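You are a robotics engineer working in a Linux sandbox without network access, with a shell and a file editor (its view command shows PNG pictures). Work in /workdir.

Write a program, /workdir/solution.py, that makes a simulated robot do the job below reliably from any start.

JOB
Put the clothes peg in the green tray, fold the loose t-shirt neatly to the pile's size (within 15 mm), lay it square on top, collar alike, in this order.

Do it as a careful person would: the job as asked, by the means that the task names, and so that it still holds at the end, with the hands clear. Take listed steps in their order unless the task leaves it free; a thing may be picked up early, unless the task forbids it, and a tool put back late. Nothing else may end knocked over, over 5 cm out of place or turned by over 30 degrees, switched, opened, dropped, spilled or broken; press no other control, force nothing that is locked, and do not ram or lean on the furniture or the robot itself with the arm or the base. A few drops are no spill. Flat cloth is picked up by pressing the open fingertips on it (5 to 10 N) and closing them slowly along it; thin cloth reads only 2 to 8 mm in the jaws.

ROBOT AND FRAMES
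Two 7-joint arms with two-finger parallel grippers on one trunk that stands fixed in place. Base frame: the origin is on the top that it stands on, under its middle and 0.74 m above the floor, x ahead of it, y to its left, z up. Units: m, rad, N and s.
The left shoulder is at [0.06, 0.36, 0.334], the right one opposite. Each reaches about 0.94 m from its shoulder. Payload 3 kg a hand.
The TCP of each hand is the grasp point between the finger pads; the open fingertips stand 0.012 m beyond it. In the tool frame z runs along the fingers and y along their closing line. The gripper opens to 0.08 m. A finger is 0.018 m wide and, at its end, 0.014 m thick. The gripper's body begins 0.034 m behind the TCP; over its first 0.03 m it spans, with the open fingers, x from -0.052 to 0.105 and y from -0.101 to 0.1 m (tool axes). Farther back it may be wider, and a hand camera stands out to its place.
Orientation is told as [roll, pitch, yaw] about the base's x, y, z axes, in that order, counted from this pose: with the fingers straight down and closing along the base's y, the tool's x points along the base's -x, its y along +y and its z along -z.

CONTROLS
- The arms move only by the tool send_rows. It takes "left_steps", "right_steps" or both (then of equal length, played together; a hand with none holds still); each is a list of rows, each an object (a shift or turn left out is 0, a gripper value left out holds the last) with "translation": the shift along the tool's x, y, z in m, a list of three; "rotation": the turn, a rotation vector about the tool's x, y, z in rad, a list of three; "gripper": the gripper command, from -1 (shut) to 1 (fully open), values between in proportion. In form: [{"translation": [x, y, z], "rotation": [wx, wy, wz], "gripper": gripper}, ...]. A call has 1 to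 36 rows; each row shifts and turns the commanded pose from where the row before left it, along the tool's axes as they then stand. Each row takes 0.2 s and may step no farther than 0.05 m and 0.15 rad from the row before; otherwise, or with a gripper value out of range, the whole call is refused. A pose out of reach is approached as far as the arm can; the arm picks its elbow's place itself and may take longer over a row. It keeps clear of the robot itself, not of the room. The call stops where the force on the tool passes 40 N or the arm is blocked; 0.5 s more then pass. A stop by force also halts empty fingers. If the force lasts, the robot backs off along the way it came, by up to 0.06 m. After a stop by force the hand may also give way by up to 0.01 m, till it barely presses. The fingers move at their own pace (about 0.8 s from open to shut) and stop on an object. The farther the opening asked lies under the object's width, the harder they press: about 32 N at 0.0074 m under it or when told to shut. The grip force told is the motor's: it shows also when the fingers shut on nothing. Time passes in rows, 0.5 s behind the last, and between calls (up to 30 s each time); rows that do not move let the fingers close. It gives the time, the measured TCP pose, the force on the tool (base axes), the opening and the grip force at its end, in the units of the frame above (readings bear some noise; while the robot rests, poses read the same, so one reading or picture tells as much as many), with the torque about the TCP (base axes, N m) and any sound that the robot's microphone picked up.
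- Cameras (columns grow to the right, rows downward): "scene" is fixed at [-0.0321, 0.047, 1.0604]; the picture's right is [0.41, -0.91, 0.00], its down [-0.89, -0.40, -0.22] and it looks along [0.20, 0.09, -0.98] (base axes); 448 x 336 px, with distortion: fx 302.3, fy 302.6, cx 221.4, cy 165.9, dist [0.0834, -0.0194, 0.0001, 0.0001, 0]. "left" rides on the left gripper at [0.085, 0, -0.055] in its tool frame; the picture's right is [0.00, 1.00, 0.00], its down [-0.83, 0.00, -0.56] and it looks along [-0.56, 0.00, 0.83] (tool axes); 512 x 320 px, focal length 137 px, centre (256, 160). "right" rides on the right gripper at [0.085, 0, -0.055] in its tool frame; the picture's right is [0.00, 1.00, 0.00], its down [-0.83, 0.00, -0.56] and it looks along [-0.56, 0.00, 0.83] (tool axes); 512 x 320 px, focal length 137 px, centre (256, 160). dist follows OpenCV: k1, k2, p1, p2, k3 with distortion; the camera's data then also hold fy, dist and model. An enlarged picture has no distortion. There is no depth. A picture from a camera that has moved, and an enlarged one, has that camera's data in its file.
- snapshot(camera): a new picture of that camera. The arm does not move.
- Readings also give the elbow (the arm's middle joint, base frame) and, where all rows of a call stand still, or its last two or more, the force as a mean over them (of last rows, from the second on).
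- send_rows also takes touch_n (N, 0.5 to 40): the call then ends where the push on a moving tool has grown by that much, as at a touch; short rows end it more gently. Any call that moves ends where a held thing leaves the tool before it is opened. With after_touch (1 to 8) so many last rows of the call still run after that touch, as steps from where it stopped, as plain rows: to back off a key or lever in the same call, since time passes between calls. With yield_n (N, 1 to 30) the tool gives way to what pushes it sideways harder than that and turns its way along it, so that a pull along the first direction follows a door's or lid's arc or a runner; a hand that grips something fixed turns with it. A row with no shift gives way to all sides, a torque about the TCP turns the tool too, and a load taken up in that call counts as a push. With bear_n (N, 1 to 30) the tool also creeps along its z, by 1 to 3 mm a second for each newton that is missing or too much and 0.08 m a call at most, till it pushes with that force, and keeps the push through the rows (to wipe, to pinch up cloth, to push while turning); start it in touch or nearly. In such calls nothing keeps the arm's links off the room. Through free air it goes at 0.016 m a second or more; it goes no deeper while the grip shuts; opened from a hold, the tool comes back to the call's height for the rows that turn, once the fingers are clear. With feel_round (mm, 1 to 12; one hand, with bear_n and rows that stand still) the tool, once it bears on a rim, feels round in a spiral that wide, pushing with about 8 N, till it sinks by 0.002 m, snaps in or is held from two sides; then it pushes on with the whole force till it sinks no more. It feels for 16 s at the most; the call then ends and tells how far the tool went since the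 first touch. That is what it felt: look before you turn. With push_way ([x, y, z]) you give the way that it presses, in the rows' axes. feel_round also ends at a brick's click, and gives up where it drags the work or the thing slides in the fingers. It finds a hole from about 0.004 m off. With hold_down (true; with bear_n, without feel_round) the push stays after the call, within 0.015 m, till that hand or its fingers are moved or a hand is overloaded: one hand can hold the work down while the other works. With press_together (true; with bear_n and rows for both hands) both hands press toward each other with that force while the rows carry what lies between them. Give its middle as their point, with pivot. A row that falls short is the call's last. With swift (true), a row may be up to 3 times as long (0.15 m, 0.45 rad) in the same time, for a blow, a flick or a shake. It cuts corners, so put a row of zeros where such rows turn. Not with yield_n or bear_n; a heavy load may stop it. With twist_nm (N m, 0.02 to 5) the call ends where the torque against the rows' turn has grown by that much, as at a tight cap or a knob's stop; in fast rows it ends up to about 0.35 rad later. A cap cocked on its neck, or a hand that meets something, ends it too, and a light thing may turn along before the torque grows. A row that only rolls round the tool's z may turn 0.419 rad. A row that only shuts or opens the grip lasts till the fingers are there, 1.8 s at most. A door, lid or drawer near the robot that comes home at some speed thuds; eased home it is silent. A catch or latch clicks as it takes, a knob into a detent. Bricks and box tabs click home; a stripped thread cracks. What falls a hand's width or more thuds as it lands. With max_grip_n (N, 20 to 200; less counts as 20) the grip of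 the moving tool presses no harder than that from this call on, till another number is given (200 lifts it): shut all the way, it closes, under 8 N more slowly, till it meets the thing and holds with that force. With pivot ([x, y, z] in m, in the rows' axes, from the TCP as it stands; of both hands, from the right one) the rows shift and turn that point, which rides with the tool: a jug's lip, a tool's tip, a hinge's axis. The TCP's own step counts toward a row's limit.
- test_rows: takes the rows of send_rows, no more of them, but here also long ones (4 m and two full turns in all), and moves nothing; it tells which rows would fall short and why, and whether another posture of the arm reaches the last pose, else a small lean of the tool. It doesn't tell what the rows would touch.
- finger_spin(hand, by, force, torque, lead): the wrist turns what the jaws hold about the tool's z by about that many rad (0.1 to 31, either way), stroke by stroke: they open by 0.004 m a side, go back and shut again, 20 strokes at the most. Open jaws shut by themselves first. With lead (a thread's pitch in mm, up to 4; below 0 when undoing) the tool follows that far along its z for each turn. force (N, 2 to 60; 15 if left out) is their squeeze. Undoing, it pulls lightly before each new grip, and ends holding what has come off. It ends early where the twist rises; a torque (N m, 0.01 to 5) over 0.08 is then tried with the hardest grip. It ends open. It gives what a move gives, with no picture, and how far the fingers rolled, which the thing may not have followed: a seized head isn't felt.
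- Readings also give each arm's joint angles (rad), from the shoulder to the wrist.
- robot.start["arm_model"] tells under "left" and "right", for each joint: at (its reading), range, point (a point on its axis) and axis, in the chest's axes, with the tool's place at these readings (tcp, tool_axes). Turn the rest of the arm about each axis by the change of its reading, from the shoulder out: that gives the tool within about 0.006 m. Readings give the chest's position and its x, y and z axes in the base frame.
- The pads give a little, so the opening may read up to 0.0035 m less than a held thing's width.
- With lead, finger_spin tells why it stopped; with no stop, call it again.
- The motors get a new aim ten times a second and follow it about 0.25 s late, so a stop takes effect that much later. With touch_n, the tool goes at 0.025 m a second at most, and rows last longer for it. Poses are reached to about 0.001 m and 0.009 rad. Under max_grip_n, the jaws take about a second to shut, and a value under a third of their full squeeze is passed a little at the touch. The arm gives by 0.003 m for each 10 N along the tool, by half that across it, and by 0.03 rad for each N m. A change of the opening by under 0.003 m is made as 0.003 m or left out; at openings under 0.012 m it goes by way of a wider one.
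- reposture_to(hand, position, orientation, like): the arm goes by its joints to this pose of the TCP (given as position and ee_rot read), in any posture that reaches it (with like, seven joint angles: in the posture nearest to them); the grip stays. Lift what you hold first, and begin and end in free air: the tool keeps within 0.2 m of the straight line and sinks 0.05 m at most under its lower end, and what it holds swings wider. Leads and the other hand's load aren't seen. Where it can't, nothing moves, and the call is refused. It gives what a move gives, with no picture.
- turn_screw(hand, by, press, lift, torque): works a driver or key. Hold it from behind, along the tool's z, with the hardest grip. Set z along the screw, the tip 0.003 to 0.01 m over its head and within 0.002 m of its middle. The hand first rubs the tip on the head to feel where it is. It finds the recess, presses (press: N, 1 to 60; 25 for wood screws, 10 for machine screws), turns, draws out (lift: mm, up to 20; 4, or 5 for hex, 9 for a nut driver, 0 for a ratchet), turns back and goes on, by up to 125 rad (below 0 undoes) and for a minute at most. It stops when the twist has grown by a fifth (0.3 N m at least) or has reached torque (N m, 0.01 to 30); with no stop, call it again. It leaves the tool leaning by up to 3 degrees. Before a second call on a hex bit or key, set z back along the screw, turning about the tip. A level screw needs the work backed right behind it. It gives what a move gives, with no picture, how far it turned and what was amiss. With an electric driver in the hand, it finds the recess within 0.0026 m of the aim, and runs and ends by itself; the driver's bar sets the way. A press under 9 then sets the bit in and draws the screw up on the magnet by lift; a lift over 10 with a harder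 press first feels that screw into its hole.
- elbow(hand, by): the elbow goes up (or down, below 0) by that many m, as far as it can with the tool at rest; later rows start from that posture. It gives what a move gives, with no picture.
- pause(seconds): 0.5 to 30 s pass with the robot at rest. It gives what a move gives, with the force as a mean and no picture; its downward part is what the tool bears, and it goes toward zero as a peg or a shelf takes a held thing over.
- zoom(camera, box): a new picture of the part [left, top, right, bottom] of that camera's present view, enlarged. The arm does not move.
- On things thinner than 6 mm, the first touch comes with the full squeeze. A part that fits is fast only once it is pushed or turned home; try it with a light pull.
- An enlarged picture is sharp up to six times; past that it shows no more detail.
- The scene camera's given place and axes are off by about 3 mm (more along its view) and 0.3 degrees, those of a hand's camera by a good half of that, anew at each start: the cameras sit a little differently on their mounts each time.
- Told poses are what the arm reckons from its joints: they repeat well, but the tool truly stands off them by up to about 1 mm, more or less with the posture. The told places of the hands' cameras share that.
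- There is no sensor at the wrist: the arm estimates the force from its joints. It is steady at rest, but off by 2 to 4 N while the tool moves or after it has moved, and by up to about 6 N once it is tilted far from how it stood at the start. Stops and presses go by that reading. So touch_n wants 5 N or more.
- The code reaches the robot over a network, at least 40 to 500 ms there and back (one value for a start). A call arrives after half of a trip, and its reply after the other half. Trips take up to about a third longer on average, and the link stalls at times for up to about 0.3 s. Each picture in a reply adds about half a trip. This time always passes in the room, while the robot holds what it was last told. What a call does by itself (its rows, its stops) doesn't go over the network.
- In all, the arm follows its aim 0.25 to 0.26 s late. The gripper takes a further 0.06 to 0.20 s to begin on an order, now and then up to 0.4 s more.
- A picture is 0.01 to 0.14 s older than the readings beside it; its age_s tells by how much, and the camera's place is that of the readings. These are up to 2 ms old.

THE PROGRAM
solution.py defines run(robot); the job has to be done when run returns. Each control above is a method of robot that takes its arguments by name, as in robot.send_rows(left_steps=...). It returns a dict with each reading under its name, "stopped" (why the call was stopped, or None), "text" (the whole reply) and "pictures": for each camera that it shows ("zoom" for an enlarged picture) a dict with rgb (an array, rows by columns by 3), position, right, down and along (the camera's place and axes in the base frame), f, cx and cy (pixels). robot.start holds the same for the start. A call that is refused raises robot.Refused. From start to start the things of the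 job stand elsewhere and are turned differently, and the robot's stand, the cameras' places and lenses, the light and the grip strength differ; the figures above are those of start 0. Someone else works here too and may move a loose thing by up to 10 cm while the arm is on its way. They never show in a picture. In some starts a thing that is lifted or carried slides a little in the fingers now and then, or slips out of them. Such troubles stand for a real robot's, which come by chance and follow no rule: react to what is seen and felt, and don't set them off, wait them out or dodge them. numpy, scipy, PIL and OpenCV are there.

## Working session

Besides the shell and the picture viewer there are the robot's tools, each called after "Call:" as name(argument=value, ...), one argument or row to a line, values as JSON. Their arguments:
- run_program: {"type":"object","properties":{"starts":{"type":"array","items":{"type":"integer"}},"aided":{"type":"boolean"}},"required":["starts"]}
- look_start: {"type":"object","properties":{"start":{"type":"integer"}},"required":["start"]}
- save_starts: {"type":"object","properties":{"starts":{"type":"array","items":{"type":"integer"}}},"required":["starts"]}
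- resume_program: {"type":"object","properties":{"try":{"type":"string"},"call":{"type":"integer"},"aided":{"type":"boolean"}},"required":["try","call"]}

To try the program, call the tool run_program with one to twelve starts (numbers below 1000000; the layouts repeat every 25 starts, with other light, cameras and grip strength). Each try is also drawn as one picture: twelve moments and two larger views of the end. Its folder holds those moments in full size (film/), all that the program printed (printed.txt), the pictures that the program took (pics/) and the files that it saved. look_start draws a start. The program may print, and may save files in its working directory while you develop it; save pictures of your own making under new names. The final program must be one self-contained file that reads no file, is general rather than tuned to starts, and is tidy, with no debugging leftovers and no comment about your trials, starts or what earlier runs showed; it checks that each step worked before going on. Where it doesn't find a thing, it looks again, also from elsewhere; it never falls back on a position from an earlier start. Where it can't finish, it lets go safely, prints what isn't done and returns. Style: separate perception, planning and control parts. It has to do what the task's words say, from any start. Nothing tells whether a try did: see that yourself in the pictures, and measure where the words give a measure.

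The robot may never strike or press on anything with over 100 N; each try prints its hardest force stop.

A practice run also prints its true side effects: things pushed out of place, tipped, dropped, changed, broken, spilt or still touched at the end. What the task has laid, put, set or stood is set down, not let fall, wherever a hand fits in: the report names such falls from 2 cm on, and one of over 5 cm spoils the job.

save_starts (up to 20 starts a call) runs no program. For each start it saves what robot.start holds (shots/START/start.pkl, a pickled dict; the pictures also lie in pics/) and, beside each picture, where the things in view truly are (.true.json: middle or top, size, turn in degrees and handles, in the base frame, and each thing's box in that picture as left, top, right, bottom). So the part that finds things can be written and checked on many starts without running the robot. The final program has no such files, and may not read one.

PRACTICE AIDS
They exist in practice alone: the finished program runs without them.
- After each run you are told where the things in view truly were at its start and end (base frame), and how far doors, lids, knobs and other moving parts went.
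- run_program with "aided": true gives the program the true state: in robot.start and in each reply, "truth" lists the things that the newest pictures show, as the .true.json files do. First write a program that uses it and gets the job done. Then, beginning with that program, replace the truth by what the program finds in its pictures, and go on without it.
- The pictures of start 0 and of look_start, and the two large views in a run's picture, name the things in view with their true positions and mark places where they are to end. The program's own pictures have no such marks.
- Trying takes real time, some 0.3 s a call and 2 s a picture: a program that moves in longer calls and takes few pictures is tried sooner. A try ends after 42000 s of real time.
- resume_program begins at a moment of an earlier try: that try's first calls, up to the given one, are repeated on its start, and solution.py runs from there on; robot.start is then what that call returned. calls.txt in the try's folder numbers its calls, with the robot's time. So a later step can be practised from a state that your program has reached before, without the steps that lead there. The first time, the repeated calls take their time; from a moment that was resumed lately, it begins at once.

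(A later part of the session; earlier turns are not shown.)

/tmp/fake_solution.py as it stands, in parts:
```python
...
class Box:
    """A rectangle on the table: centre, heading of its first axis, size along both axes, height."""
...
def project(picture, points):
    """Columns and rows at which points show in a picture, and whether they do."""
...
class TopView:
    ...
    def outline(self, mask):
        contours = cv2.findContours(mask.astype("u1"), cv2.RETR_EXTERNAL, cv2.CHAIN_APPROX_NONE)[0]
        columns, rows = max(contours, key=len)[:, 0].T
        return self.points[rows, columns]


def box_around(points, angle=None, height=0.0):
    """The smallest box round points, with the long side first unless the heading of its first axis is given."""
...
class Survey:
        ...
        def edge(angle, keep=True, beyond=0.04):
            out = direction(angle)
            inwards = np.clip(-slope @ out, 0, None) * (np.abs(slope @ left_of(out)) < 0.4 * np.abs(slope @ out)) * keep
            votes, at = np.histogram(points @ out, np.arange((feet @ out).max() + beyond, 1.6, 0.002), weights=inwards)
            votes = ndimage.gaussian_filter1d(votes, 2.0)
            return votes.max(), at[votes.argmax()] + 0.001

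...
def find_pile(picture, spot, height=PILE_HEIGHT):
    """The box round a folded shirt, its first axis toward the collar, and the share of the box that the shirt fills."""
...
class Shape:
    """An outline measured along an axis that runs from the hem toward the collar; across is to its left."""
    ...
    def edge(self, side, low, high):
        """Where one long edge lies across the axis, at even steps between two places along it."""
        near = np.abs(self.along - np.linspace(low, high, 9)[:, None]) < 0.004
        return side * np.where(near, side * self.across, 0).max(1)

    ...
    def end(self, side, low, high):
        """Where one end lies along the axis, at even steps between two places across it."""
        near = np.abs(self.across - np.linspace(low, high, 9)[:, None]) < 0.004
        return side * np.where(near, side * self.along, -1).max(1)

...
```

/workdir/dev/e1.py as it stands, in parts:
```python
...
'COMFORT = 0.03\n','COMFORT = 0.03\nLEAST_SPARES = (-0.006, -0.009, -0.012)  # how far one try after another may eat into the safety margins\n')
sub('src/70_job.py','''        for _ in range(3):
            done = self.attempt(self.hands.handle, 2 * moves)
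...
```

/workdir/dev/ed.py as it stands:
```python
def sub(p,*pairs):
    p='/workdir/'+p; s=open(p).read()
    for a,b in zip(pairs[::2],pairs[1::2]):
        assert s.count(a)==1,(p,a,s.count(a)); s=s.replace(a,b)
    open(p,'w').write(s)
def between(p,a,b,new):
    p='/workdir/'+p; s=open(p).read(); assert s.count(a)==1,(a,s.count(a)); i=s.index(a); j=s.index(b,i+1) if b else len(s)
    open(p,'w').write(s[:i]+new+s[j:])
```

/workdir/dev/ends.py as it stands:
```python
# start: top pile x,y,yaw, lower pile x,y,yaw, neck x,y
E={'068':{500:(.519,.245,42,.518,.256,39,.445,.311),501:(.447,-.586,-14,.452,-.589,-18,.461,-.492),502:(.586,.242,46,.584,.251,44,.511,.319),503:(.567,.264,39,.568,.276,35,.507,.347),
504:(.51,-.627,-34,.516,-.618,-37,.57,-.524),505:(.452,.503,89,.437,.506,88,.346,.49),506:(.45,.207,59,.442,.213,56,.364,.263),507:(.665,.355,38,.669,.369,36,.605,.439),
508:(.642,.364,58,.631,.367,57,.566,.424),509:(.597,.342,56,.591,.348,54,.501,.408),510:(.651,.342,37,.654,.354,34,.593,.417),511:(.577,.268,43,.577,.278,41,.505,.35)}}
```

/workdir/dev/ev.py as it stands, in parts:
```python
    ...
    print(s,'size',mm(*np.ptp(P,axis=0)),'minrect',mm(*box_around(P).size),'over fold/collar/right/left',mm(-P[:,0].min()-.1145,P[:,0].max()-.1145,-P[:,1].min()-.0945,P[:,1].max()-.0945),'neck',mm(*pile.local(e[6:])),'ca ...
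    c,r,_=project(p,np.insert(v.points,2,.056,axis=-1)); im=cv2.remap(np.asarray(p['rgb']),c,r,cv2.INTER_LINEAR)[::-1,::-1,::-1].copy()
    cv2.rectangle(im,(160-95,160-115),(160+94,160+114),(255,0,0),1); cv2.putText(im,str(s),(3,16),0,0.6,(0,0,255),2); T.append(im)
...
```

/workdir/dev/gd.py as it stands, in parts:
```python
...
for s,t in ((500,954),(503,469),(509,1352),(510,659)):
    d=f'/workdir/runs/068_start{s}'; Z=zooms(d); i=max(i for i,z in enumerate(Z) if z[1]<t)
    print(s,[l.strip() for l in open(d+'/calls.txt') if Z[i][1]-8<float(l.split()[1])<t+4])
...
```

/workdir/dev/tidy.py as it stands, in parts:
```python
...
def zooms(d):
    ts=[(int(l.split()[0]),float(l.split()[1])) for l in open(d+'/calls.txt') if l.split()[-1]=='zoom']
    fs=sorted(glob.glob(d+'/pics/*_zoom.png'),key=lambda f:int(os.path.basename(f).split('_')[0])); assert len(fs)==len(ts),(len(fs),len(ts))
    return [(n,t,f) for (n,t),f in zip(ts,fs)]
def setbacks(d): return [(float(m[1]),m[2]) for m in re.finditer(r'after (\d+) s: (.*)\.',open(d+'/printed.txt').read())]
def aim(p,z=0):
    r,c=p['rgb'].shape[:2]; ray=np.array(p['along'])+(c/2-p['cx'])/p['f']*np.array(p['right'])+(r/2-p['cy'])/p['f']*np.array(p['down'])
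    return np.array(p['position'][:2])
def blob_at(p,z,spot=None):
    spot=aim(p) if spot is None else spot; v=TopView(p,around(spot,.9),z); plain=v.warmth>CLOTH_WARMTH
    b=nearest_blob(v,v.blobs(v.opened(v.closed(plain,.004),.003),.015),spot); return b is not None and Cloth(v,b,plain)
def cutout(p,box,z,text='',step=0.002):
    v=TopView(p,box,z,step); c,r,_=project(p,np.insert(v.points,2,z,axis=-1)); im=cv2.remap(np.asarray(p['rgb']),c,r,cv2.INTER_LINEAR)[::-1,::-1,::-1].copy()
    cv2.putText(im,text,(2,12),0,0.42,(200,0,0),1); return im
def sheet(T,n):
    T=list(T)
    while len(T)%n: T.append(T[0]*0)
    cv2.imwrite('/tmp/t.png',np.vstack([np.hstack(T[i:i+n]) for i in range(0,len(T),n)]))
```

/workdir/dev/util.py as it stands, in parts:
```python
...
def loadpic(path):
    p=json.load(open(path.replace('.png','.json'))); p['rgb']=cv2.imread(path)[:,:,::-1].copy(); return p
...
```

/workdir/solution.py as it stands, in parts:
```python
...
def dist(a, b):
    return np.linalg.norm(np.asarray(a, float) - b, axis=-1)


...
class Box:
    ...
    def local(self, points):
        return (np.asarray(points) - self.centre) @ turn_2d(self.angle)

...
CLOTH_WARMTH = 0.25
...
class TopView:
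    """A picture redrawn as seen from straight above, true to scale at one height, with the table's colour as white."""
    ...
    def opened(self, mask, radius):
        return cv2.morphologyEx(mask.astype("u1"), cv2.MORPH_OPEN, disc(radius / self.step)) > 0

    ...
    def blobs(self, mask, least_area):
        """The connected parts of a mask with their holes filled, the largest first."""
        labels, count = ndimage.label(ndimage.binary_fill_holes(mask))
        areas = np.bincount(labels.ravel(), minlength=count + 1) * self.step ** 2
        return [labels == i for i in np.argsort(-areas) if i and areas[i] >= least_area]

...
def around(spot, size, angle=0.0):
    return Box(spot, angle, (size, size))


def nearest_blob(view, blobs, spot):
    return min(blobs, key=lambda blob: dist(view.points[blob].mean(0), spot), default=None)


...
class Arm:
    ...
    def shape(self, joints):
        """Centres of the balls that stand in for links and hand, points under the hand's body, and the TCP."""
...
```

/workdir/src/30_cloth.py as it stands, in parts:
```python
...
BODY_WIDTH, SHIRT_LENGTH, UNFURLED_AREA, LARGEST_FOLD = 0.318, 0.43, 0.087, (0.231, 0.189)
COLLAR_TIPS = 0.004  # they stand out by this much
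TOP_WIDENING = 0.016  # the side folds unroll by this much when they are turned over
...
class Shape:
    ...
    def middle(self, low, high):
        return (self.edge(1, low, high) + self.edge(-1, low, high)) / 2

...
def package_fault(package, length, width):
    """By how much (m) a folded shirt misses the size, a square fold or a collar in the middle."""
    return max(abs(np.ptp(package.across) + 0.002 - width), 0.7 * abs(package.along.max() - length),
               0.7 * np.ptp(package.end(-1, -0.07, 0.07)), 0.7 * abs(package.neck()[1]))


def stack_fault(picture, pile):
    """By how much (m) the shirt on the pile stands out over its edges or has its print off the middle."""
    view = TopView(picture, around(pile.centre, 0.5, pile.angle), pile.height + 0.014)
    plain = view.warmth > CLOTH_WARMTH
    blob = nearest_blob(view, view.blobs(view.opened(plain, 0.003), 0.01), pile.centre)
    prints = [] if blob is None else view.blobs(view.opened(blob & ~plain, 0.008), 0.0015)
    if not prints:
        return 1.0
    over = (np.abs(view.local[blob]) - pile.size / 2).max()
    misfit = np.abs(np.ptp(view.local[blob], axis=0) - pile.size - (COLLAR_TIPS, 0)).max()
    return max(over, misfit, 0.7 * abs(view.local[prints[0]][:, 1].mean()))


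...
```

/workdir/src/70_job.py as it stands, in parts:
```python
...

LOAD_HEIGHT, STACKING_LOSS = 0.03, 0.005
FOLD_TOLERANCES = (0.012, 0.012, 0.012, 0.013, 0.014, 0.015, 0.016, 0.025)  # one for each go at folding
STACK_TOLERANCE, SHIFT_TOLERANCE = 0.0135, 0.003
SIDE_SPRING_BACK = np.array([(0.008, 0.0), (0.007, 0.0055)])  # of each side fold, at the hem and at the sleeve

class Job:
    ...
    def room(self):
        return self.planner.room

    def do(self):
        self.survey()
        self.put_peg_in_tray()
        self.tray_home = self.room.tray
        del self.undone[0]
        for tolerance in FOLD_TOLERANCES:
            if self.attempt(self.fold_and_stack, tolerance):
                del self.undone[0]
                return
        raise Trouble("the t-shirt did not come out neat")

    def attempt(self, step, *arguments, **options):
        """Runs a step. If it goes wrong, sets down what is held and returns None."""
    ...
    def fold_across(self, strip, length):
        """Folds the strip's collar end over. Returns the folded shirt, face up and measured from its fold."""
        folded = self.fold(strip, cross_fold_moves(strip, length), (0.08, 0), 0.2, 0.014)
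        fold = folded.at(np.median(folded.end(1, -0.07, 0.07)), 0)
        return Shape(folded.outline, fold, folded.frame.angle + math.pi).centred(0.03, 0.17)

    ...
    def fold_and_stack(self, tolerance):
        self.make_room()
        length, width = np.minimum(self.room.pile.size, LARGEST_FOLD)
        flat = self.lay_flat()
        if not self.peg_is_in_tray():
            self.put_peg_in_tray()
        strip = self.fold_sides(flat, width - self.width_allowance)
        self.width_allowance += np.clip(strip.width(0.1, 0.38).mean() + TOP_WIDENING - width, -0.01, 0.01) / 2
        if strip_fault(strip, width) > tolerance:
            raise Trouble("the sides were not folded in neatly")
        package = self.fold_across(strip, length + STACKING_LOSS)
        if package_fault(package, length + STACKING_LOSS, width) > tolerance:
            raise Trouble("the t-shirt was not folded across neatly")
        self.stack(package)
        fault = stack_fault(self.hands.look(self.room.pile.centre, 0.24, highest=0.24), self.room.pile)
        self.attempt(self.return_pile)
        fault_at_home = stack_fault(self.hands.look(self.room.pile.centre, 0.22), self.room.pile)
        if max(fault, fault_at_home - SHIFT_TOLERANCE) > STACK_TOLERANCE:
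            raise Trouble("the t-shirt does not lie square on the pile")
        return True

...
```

View /tmp/t.png

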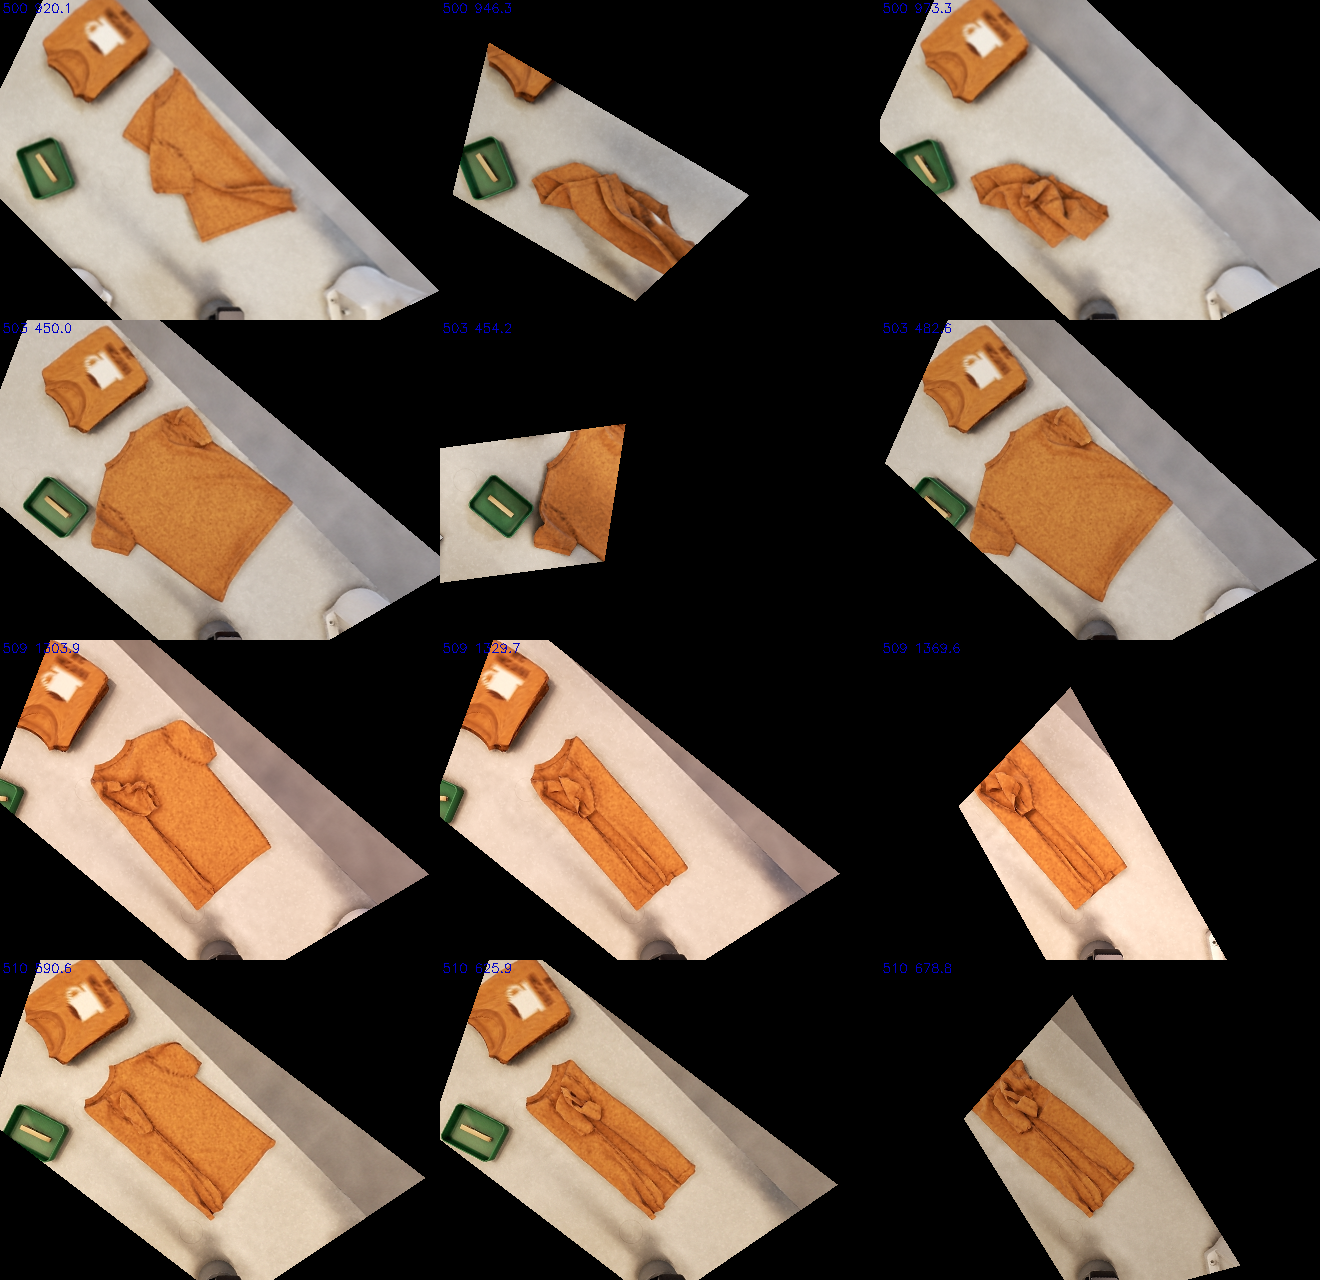

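```bash
cd /workdir/runs; ls 067_start424; grep -E '^\[' 067_start424/calllog.txt | grep -v -E 'shut|choose \[|send_rows|reposture|snapshot|zoom|pause' | cut -c1-150 | head -90; tail -3 067_start424/calls.txt; diff <(cat ../old/src_068/[1-7]0_*.py) 067_start424/solution.py | grep -c '^<'
```

```text
calllog.txt
calls.txt
film
film.png
gos.pkl
log.txt
looks.pkl
pics
printed.txt
solution.py
transit.pkl
[26 1m] < peg_in Box([0.207 0.078],155,[0.074 0.011])
[26 1m] > carry_peg  Box([0.207 0.078],155,[0.074 0.011]) Box([ 0.417 -0.246],133,[0.13  0.099])
[30 1m] < peg_in Box([0.205 0.084],155,[0.074 0.011])
[40 1m] < carry_peg True
[45 1m] < peg_is_in_tray True
[45 1m] > fold_and_stack  0.012
[48 2m] cloth Cloth([ 0.155 -0.136],area 0.032,print False,whole True) hem None
[61 2m] < parking_place Box([ 0.282 -0.441],43,[0.224 0.186])
[61 2m] > drag_pile  Box([ 0.282 -0.441],43,[0.224 0.186]) 
[61 2m] < drag_pile True
[64 2m] cloth Cloth([ 0.155 -0.136],area 0.031,print False,whole True) hem None
[64 2m] > hang_and_spread  Cloth([ 0.155 -0.136],area 0.031,print False,whole True) 0
[64 3m] < rehearsed ((Box([0.14 0.  ],340,[0. 0.]),1))
[73 8m] cloth Cloth([0.204 0.051],area 0.032,print False,whole False) hem None
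[73 8m] choose FAILED [-0.101, -0.111]
[73 8m] ! hang_and_spread there is no room for the arms to make a move
[73 8m] > set_down  [0.26 0.  ]
[83 11m] cloth Cloth([ 0.258 -0.009],area 0.027,print False,whole True) hem None
[83 11m] > hang_and_spread  Cloth([ 0.258 -0.009],area 0.027,print False,whole True) 1
[92 14m] cloth Cloth([0.249 0.039],area 0.043,print False,whole False) hem None
[102 21m] < hang_and_spread hung
[108 21m] cloth Cloth([ 0.378 -0.05 ],area 0.082,print False,whole True) hem None
[108 21m] > hang_and_spread  Cloth([ 0.378 -0.05 ],area 0.082,print False,whole True) 0
[117 23m] cloth Cloth([ 0.265 -0.041],area 0.057,print False,whole False) hem None
[127 30m] < hang_and_spread hung
[133 30m] cloth Cloth([ 0.311 -0.07 ],area 0.101,print False,whole False) hem None
[137 30m] cloth Cloth([ 0.311 -0.07 ],area 0.101,print False,whole True) hem None
[137 30m] > spread_by  (Corner([0.544 0.108],1.0),Corner([ 0.113 -0.17 ],1.7))
[148 35m] < spread_by spread
[154 35m] cloth Cloth([ 0.331 -0.069],area 0.094,print False,whole False) hem None
[158 35m] cloth Cloth([ 0.331 -0.07 ],area 0.094,print False,whole True) hem None
[158 35m] > spread_by  (Corner([0.557 0.099],1.0),Corner([ 0.117 -0.115],1.8))
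[171 42m] < spread_by spread
[177 42m] cloth Cloth([ 0.33 -0.05],area 0.111,print False,whole False) hem ([0.239 0.16 ],[ 0.117 -0.134])
[181 42m] cloth Cloth([ 0.329 -0.05 ],area 0.110,print False,whole True) hem ([0.237 0.159],[ 0.117 -0.134])
[181 42m] > lay_by_hem  ([0.237 0.159],[ 0.117 -0.134]) False
[181 44m] < rehearsed ((Box([0.453 0.15 ],230,[0. 0.]),-1),(Box([0.44 0.15],240,[0. 0.]),-1))
[181 44m] choose FAILED [-0.027, -0.007, -0.014, -0.015]
[181 44m] < rehearsed ((Box([ 0.32 -0.04],110,[0. 0.]),-1),(Box([0.26 0.14],270,[0. 0.]),1),(Box([ 0.26 -0.18],70,[0. 0.]),-1))
[198 49m] cloth Cloth([0.278 0.097],area 0.099,print False,whole True) hem ([ 0.183 -0.095],[0.468 0.004])
[198 49m] > lay_by_hem  ([ 0.183 -0.095],[0.468 0.004]) True 1
[211 54m] < lay_by_hem laid
[211 54m] < lay_by_hem laid
[217 54m] cloth Cloth([0.315 0.031],area 0.143,print True,whole True) hem ([0.573 0.098],[0.34  0.292])
[217 54m] > lay_by_hem  ([0.573 0.098],[0.34  0.292]) True
[217 54m] choose FAILED [-0.088, -0.012, -0.08, -0.017]
[238 59m] cloth Cloth([0.261 0.086],area 0.094,print False,whole True) hem ([ 0.177 -0.104],[0.467 0.006])
[238 59m] > lay_by_hem  ([ 0.177 -0.104],[0.467 0.006]) True 1
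[251 63m] < lay_by_hem laid
[251 63m] < lay_by_hem laid
[257 63m] cloth Cloth([ 0.343 -0.003],area 0.143,print False,whole True) hem ([0.589 0.086],[0.34 0.26])
[257 63m] flat? True Shape(Box([0.47  0.169],234,[0. 0.])) neck [ 0.437 -0.   ] sides [0.16  0.159 0.212 0.161 0.162 0.202]
[257 63m] < lay_flat Shape(Box([0.47  0.169],234,[0. 0.]))
[257 64m] TRANSIT 0.0 {'left': array([ 0.32 , -0.065,  0.48 ,  0.002,  0.249, -1.02 ]), 'right': array([ 0.408, -0.597,  0.299, -0.002, -0.003, -0.599
[278 67m] cloth Cloth([0.313 0.02 ],area 0.111,print False,whole True) hem ([0.087 0.017],[ 0.258 -0.214])
[278 67m] shape Shape(Box([0.47  0.169],234,[0. 0.])) neck [435   2] ends [-3 -3 -4 -5 -8] [425 432 424 429 424] edges [89 89 91 90 91 91 91 90 89] [-
[278 67m]   truth [[1, -156], [10, 36], [303, -21], [352, -207], [423, 5]] rect [[1, -156], [352, -207], [407, 90], [-10, 87]] 0.032 0.74
[293 69m] cloth Cloth([0.343 0.002],area 0.079,print False,whole True) hem None
[293 69m] shape Shape(Box([0.47  0.169],234,[0. 0.])) neck [432  -3] ends [-7 -2 -3 -5 -9] [422 426 421 428 419] edges [86 88 89 88 89 88 87 86 84] [ 
[293 69m]   truth [[6, -23], [10, 34], [300, -26], [352, 21], [422, 0]] rect [[-6, -88], [405, -94], [408, 86], [-11, 85]] 0.035 0.54
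[293 69m] < strip_fault 0.014
[293 69m] ! fold_and_stack the sides were not folded in neatly
[293 69m] > set_down  [0.26 0.  ]
[295 69m] > fold_and_stack  0.012
[298 69m] cloth Cloth([0.343 0.002],area 0.081,print False,whole True) hem None
[298 69m] < parking_place Box([ 0.282 -0.441],43,[0.224 0.186])
[298 69m] > drag_pile  Box([ 0.282 -0.441],43,[0.224 0.186]) 
[298 69m] < drag_pile True
[301 69m] cloth Cloth([0.343 0.002],area 0.080,print False,whole True) hem None
[301 69m] > hang_and_spread  Cloth([0.343 0.002],area 0.080,print False,whole True) 0
[301 70m] < rehearsed ((Box([0.14 0.  ],340,[0. 0.]),1),(Box([0.16 0.06],330,[0. 0.]),1))
[311 75m] cloth Cloth([ 0.245 -0.005],area 0.039,print False,whole False) hem None
[323 83m] < hang_and_spread hung
[329 83m] cloth Cloth([ 0.361 -0.107],area 0.076,print False,whole False) hem None
[333 83m] cloth Cloth([ 0.36  -0.108],area 0.076,print False,whole True) hem None
[333 83m] > hang_and_spread  Cloth([ 0.36  -0.108],area 0.076,print False,whole True) 0
[341 86m] cloth Cloth([ 0.235 -0.029],area 0.067,print False,whole False) hem None
[341 86m] choose FAILED [-0.097, -0.093, -0.09, -0.105]
[341 86m] ! hang_and_spread there is no room for the arms to make a move
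[341 86m] > set_down  [0.26 0.  ]
[351 89m] cloth Cloth([ 0.258 -0.102],area 0.045,print False,whole True) hem None
[351 89m] > hang_and_spread  Cloth([ 0.258 -0.102],area 0.045,print False,whole True) 1
[360 93m] cloth Cloth([0.191 0.094],area 0.026,print False,whole False) hem None
[360 93m] choose FAILED [-0.012, -0.013, -0.015, -0.017]
[360 93m] ! hang_and_spread there is no room for the arms to make a move
[360 93m] > set_down  [0.26 0.  ]
[370 98m] cloth Cloth([0.248 0.035],area 0.030,print False,whole True) hem None
[370 98m] > hang_and_spread  Cloth([0.248 0.035],area 0.030,print False,whole True) 2
[380 103m] cloth Cloth([0.227 0.049],area 0.038,print False,whole False) hem None
[392 109m] < hang_and_spread hung
574 1449.4 s send_rows
575 1451.1 s send_rows
576 1451.9 s send_rows
190
```

View /workdir/runs/067_start424/film.png

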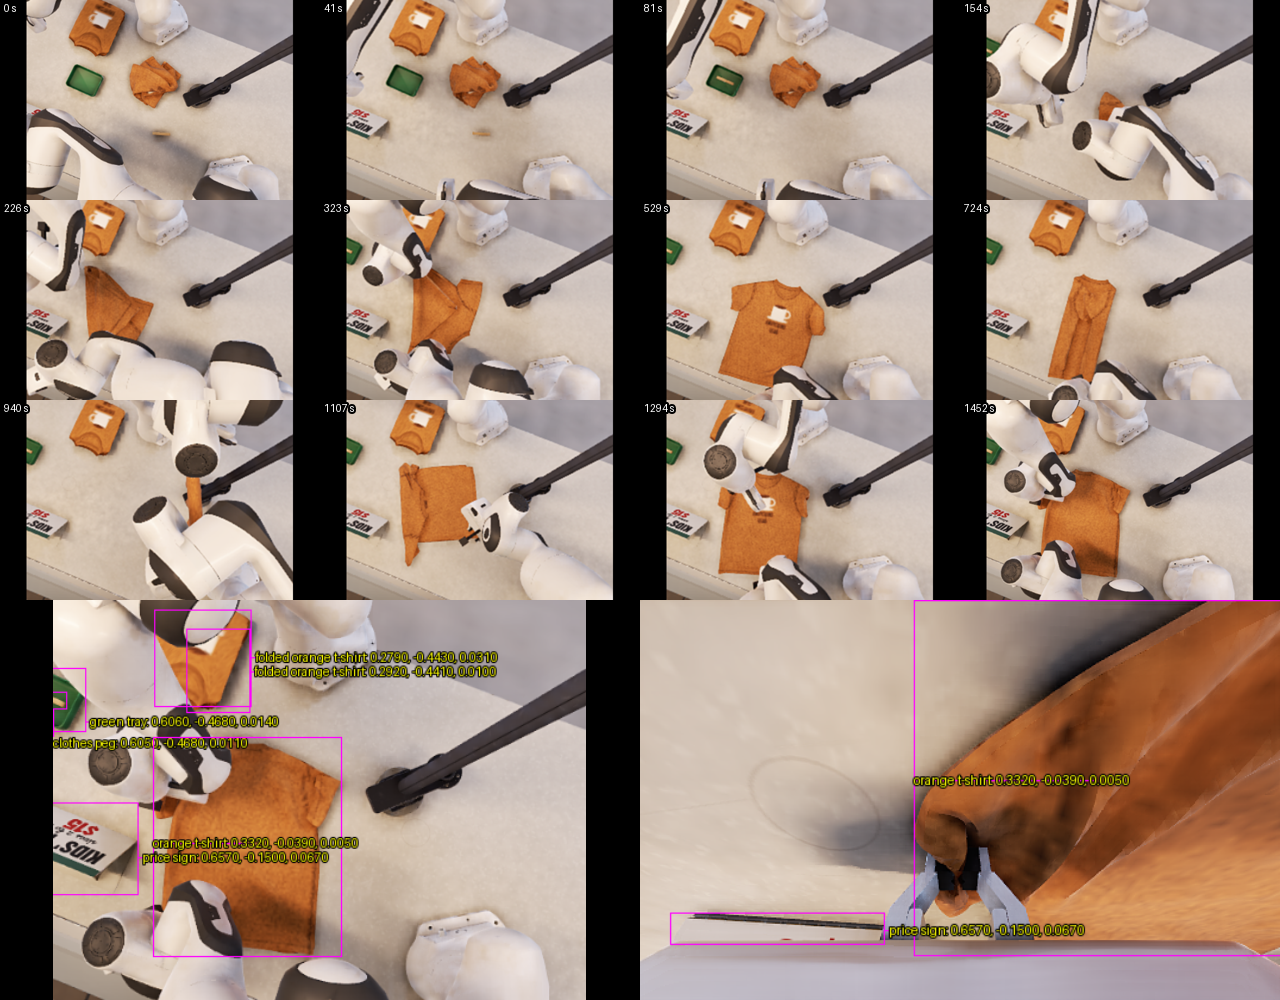

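```bash
cd /workdir/dev; export OMP_NUM_THREADS=1; cat > sk.py <<'E'
from tidy import *
T=[]
for s in range(500,512):
    d=f'/workdir/runs/068_start{s}'; Z=zooms(d)
    p=[loadpic(z[2]) for z in Z[:2]]; b=max((find_pile(q,aim(q)) for q in p),key=lambda x:x[1]); print(s,'pile',np.round(b[0].size,4),round(b[1],2))
    for t,why in setbacks(d):
        if 'square on' in why:
            i=max(i for i,z in enumerate(Z) if z[1]<t+1); row=[]
            low=[j for j in range(i-14,i+1) if loadpic(Z[j][2])['position'][2]<0.33]
            j=low[-1] if low else i
            for k in (j-1,j,i):
                q=loadpic(Z[k][2]); c=blob_at(q,0.056); bx=box_around(c.outline); print('   ',t,k-i,np.round(q['position'],3),np.round(bx.size,3))
                T.append(cutout(q,Box(aim(q) if k==j-1 else bx.centre,0.75,(0.4,0.4)),0.056,f'{s} {Z[k][1]}',0.0019))
sheet(T,6)
E
python sk.py
```

```text
500 pile [0.227 0.19 ] 0.91
501 pile [0.225 0.188] 0.91
    1023.0 -6 [ 0.423 -0.133  0.422] [0.204 0.173]
    1023.0 -5 [ 0.424 -0.132  0.313] [0.228 0.225]
    1023.0 0 [ 0.408 -0.564  0.422] [0.228 0.222]
    1975.0 -6 [ 0.419 -0.137  0.422] [0.204 0.172]
    1975.0 -5 [ 0.422 -0.137  0.313] [0.236 0.186]
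    1975.0 0 [ 0.412 -0.573  0.422] [0.236 0.187]
502 pile [0.229 0.19 ] 0.91
503 pile [0.227 0.188] 0.91
504 pile [0.223 0.188] 0.91
505 pile [0.228 0.189] 0.91
    1199.0 -8 [0.46  0.098 0.424] [0.206 0.179]
    1199.0 -7 [0.462 0.105 0.314] [0.236 0.2  ]
    1199.0 0 [0.422 0.492 0.423] [0.234 0.199]
    1839.0 -6 [0.441 0.101 0.423] [0.207 0.174]
    1839.0 -5 [0.443 0.104 0.314] [0.231 0.196]
    1839.0 0 [0.43  0.497 0.423] [0.234 0.196]
506 pile [0.226 0.188] 0.91
507 pile [0.228 0.19 ] 0.91
508 pile [0.224 0.189] 0.91
509 pile [0.229 0.191] 0.91
    1585.0 -7 [0.396 0.215 0.423] [0.206 0.176]
    1585.0 -6 [0.402 0.221 0.315] [0.248 0.193]
    1585.0 0 [0.551 0.359 0.423] [0.252 0.191]
510 pile [0.229 0.19 ] 0.91
511 pile [0.225 0.188] 0.91
```

View /tmp/t.png

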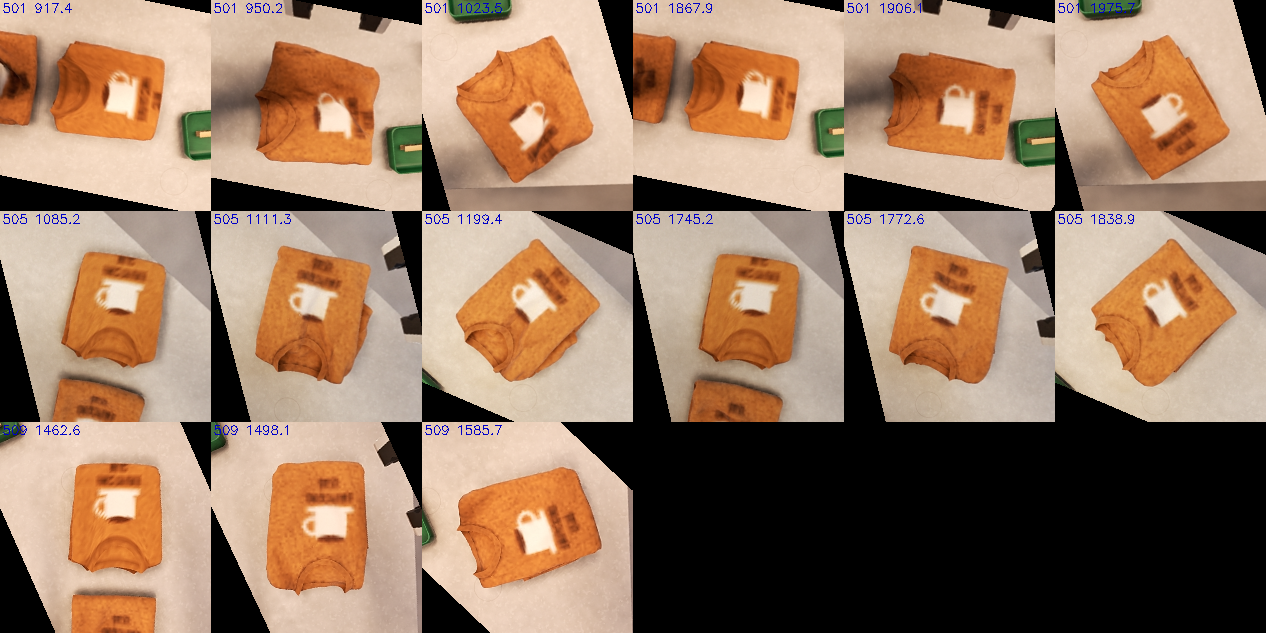

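```bash
cd /workdir/dev; export OMP_NUM_THREADS=1; cat > pk.py <<'E'
from tidy import *
for s in range(500,512):
    d=f'/workdir/runs/068_start{s}'; Z=zooms(d); out=[]
    for n,t,f in Z:
        q=json.load(open(f[:-4]+'.json')); h=q.get('position',q.get('pos'))[2]
        if abs(h-0.394)<0.006 or (0.30<h<0.325 and t>150):
            q=loadpic(f); z=0.014 if h>0.35 else 0.056; c=blob_at(q,z)
            if c and c.shows_print: out.append(f"{'pkg' if h>0.35 else 'STACK'} {t:.0f} {np.round(1000*box_around(c.outline).size).astype(int)}")
    print(s,' | '.join(out))
E
python pk.py
```

```text
500 pkg 1752 [229 182] | STACK 1836 [232 184]
501 pkg 835 [229 193] | STACK 950 [228 225] | pkg 1437 [223 188] | pkg 1800 [229 185] | STACK 1906 [236 186] | STACK 2471 [226 178]
502 pkg 550 [233 184] | STACK 621 [235 188]
503 pkg 2272 [230 182] | STACK 2342 [227 185]
504 pkg 1441 [223 190] | STACK 1540 [240 191]
505 pkg 1036 [240 190] | STACK 1111 [236 200] | pkg 1691 [230 190] | STACK 1773 [231 196] | pkg 2567 [232 182] | STACK 2639 [231 181]
506 pkg 392 [239 180] | STACK 478 [230 179]
507 pkg 371 [226 182] | STACK 472 [235 198]
508 pkg 349 [223 185] | STACK 438 [224 187]
509 pkg 452 [231 184] | pkg 1423 [237 177] | STACK 1498 [248 193] | pkg 2107 [232 191] | STACK 2190 [243 196]
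510 pkg 1770 [227 189] | STACK 1890 [227 202]
511 pkg 343 [235 181] | pkg 1142 [228 178] | STACK 1228 [227 197]
```

```bash
cd /workdir/dev; export OMP_NUM_THREADS=1; python - <<'E'
from ed import sub
sub('dev/ev.py',"    c,r,_=project(p,np.insert(v.points","    sh=Shape(v.outline(b),pile.centre,pile.angle); print('     rag',mm(*[(k*sh.across).max()-np.median(k*sh.edge(k,-.09,.07)) for k in (1,-1)]),mm(*[np.ptp(sh.edge(k,-.09,.07)) for k in (1,-1)]),mm(np.median(sh.end(-1,-.07,.07))-sh.along.min()))\n    c,r,_=project(p,np.insert(v.points")
E
python ev.py 068
```

```text
500 size  232  187 minrect  232  185 over fold/collar/right/left    5   -2   -5    3 neck   99   11 cam   18   17  423
     rag    2    3   12    3    3
501 size  228  178 minrect  228  178 over fold/collar/right/left    9  -10   -3   -8 neck   95    9 cam   -3   21  422
     rag    2    3    5    5    2
502 size  236  188 minrect  236  188 over fold/collar/right/left    2    5  -10    9 neck  107   -3 cam   24   10  423
     rag    4    2   13    3    2
503 size  230  185 minrect  230  185 over fold/collar/right/left    0    1   -5    1 neck  102   -6 cam   24   16  423
     rag    5    2    8    2    2
504 size  237  192 minrect  237  191 over fold/collar/right/left   -7   15    9   -6 neck  119    8 cam    8   19  422
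     rag    2   13    4   20    0
505 size  234  184 minrect  235  180 over fold/collar/right/left    2    3   -4   -1 neck  106   15 cam   25   10  423
     rag    3    2    5    5    2
506 size  235  180 minrect  235  179 over fold/collar/right/left    1    5   -1   -8 neck  103   -4 cam   25   -1  423
     rag    3    1    7    2    1
507 size  237  198 minrect  237  198 over fold/collar/right/left    0    8    2    7 neck  103   -4 cam   19   16  423
     rag   10    3   17    6    1
508 size  229  189 minrect  227  189 over fold/collar/right/left    5   -5    2   -2 neck   96  -11 cam   16   12  424
     rag    1    2    6    9    1
509 size  247  199 minrect  243  197 over fold/collar/right/left    9    9    3    7 neck  116   -1 cam   24    7  423
     rag    6    3   13    3    2
510 size  229  201 minrect  229  201 over fold/collar/right/left    5   -5    1   11 neck   95    1 cam   19   16  423
     rag    5    5    9   13    1
511 size  229  196 minrect  228  196 over fold/collar/right/left   -1    1    5    2 neck  109   -3 cam   24   12  422
     rag    4   10    7   24    2
```

View /tmp/t.png

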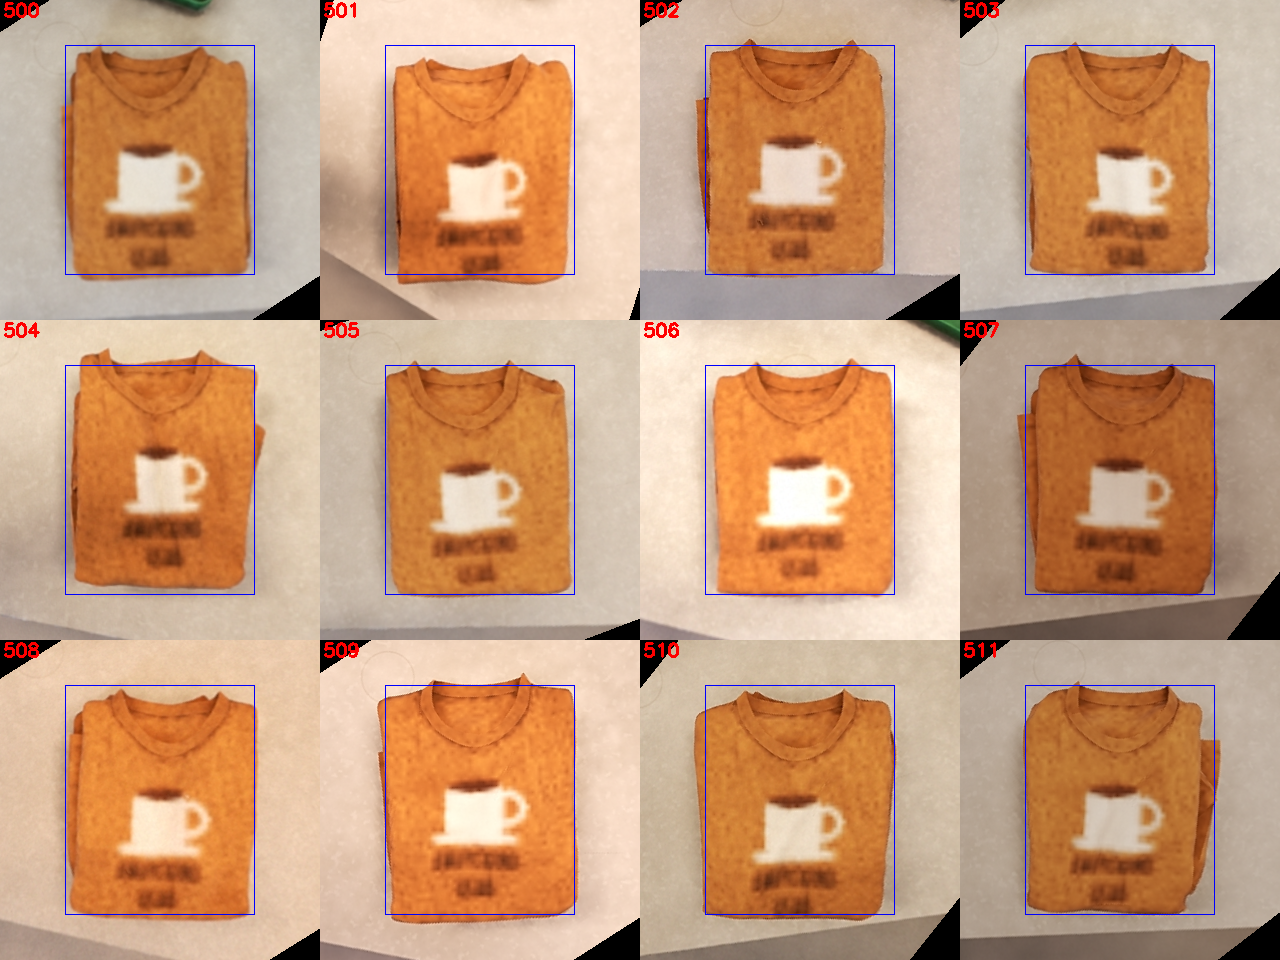

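```bash
cd /workdir/dev; export OMP_NUM_THREADS=1; python - <<'E'
from ed import sub
sub('src/30_cloth.py',"COLLAR_TIPS = 0.004  # they stand out by this much","COLLAR_TIPS = 0.002  # they stand out by this much over the pile's box",
'''    """By how much (m) the shirt on the pile stands out over its edges or has its print off the middle."""''',
'''    """By how much (m) the shirt on the pile misses its edges or size, shows a lower layer or has its print aside."""''',
'''    return max(over, misfit, 0.7 * abs(view.local[prints[0]][:, 1].mean()))''',
'''    shape = Shape(view.outline(blob), pile.centre, pile.angle)
    ledge = np.abs(np.diff([shape.edge(side, -0.09, 0.078) for side in (1, -1)])).max()
    return max(over, misfit, 0.85 * ledge, 0.7 * abs(view.local[prints[0]][:, 1].mean()))''')
sub('src/70_job.py','''LOAD_HEIGHT, STACKING_LOSS = 0.03, 0.005
FOLD_TOLERANCES = (0.012, 0.012, 0.012, 0.013, 0.014, 0.015, 0.016, 0.025)  # one for each go at folding
STACK_TOLERANCE, SHIFT_TOLERANCE = 0.0135, 0.003
''','''FOLD_TOLERANCES = (0.012, 0.012, 0.012, 0.013, 0.013, 0.014, 0.014, 0.015, 0.016, 0.025)  # one for each go at folding
LAST_GO_AFTER = 3600.0  # seconds
LOAD_HEIGHT, STACK_TOLERANCE, SHIFT_TOLERANCE = 0.03, 0.0135, 0.002
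''','''            if self.attempt(self.fold_and_stack, tolerance):
''','''            in_time = self.hands.reading["time_s"] < LAST_GO_AFTER or tolerance == FOLD_TOLERANCES[-1]
            if in_time and self.attempt(self.fold_and_stack, tolerance):
''','''        length, width = np.minimum(self.room.pile.size, LARGEST_FOLD)
''','''        length, width = np.minimum(self.room.pile.size + (COLLAR_TIPS, 0), LARGEST_FOLD)
''','''self.fold_across(strip, length + STACKING_LOSS)
        if package_fault(package, length + STACKING_LOSS, width)''','''self.fold_across(strip, length)
        if package_fault(package, length, width)''')
E
grep -n "STACKING_LOSS" ../src/* *.py; cd ..; cat src/[1-7]0_*.py > solution.py; awk 'length>120' solution.py; cd dev; cat lib.py | head -20; cat > sf.py <<'E'
from tidy import *
from ends import E
SZ={500:(.227,.19),501:(.225,.188),502:(.229,.19),503:(.227,.188),504:(.223,.188),505:(.228,.189),506:(.226,.188),507:(.228,.19),508:(.224,.189),509:(.229,.191),510:(.229,.19),511:(.225,.188)}
for s,e in E['068'].items():
    d=f'/workdir/runs/068_start{s}'; Z=zooms(d)[-16:]; out=[]
    for n,t,f in Z:
        q=loadpic(f); h=q['position'][2]
        if 0.30<h<0.325 or (abs(h-.423)<.004 and dist(q['position'][:2],e[:2])<0.05):
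            b,fill=find_pile(q,aim(q),0.07); r=[]
            for a in (0,math.pi):
                pile=Box(b.centre,b.angle+a,SZ[s],.042); v=TopView(q,around(pile.centre,.5,pile.angle),.056); pl=v.warmth>CLOTH_WARMTH
                bl=nearest_blob(v,v.blobs(v.opened(pl,.003),.01),pile.centre); pr=v.local[v.blobs(v.opened(bl&~pl,.008),.0015)[0]].mean(0)
                if pr[0]<0:
                    sh=Shape(v.outline(bl),pile.centre,pile.angle); out.append(f"{h:.2f} ledge {1000*np.abs(np.diff([sh.edge(k,-.09,.078) for k in (1,-1)])).max():.0f} fault {1000*stack_fault(q,pile):.1f}")
    print(s,out)
E
python sf.py
```

```text
import sys,time,glob,os; sys.path.insert(0,'/workdir/dev')
exec(''.join(open(f).read() for f in sorted(glob.glob('/workdir/src/[1-7]0_*.py'))))
from util import topview,loadpic,grid,pickle,json
from truthroom import truth_room
np.set_printoptions(precision=3,suppress=True,linewidth=200)
def true_room(n):
    r=truth_room(n); a=heading(r['along'])
    table=Box(r['along']*(r['s0']+r['s1'])/2+r['back']*(r['front_t']+r['back_t']+0.015)/2,a,(r['s1']-r['s0'],r['back_t']+0.015-r['front_t']))
    return Room(table,Box(r['pile']['centre'][:2],math.radians(r['pile']['yaw']+90),(0.229,0.189),0.042),Box(r['tray']['centre'][:2],math.radians(r['tray']['yaw']),(0.13,0.10),0.028),[Box(r['sign'],a,(0.21,0.117),0.134)])
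def load_arms(n):
    m=pickle.load(open(f'/workdir/shots/{n%25}/start.pkl','rb'))['arm_model']
    return {h:Arm(h,m[h],np.array([0,0,0.334])) for h in HANDS}
def room_of(L):
    b={k:Box(**v) for k,v in L['boxes'].items()}; room=Room(b['table'],b['pile_home'],b['tray'],[Box(**v) for v in L['others']]); room.pile=b['pile']; return room
def looks_of(d):
    """looks with their pictures"""
    zs=[int(l.split()[0][1:]) for l in open(d+'/calllog.txt') if l.startswith('#') and l.split()[1]=='zoom']
    pics=dict(zip(zs[::-1],sorted(glob.glob(d+'/pics/*_zoom.png'),key=lambda f:-int(os.path.basename(f).split('_')[0]))))
    return [(L,pics[L['n']]) for L in pickle.load(open(d+'/looks.pkl','rb')) if L['n'] in pics]
def tile(L,f,half=0.33,N=220,mark=None,centre=None,text=''):
500 ['0.31 ledge 12 fault 10.2', '0.42 ledge 10 fault 8.5', '0.42 ledge 10 fault 8.5', '0.42 ledge 10 fault 8.5']
501 ['0.42 ledge 4 fault 23.0', '0.31 ledge 2 fault 10.0', '0.42 ledge 2 fault 10.0', '0.42 ledge 2 fault 10.0']
502 ['0.31 ledge 14 fault 11.9', '0.42 ledge 14 fault 11.9', '0.42 ledge 14 fault 11.9']
503 ['0.42 ledge 4 fault 23.0', '0.31 ledge 2 fault 3.7', '0.42 ledge 4 fault 4.9', '0.42 ledge 4 fault 5.0', '0.42 ledge 4 fault 5.2']
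504 ['0.42 ledge 4 fault 21.0', '0.31 ledge 6 fault 19.0', '0.42 ledge 8 fault 13.0', '0.42 ledge 10 fault 13.0']
505 ['0.31 ledge 2 fault 9.0', '0.42 ledge 2 fault 9.0', '0.42 ledge 2 fault 9.0', '0.42 ledge 2 fault 11.0', '0.42 ledge 2 fault 11.0', '0.42 ledge 2 fault 11.0', '0.42 ledge 2 fault 11.0', '0.42 ledge 2 fault 11.0']
506 ['0.42 ledge 4 fault 22.0', '0.42 ledge 4 fault 22.0', '0.31 ledge 2 fault 10.0', '0.42 ledge 2 fault 12.0', '0.42 ledge 2 fault 12.0']
507 ['0.42 ledge 2 fault 22.0', '0.31 ledge 18 fault 15.3', '0.42 ledge 14 fault 11.9', '0.42 ledge 14 fault 11.9', '0.42 ledge 14 fault 11.9']
508 ['0.42 ledge 2 fault 21.0', '0.31 ledge 8 fault 6.8', '0.42 ledge 6 fault 5.1', '0.42 ledge 6 fault 5.1']Traceback (most recent call last):
  File "/workdir/dev/sf.py", line 11, in <module>
    pile=Box(b.centre,b.angle+a,SZ[s],.042); v=TopView(q,around(pile.centre,.5,pile.angle),.056); pl=v.warmth>CLOTH_WARMTH
             ^^^^^^^^
AttributeError: 'NoneType' object has no attribute 'centre'
```

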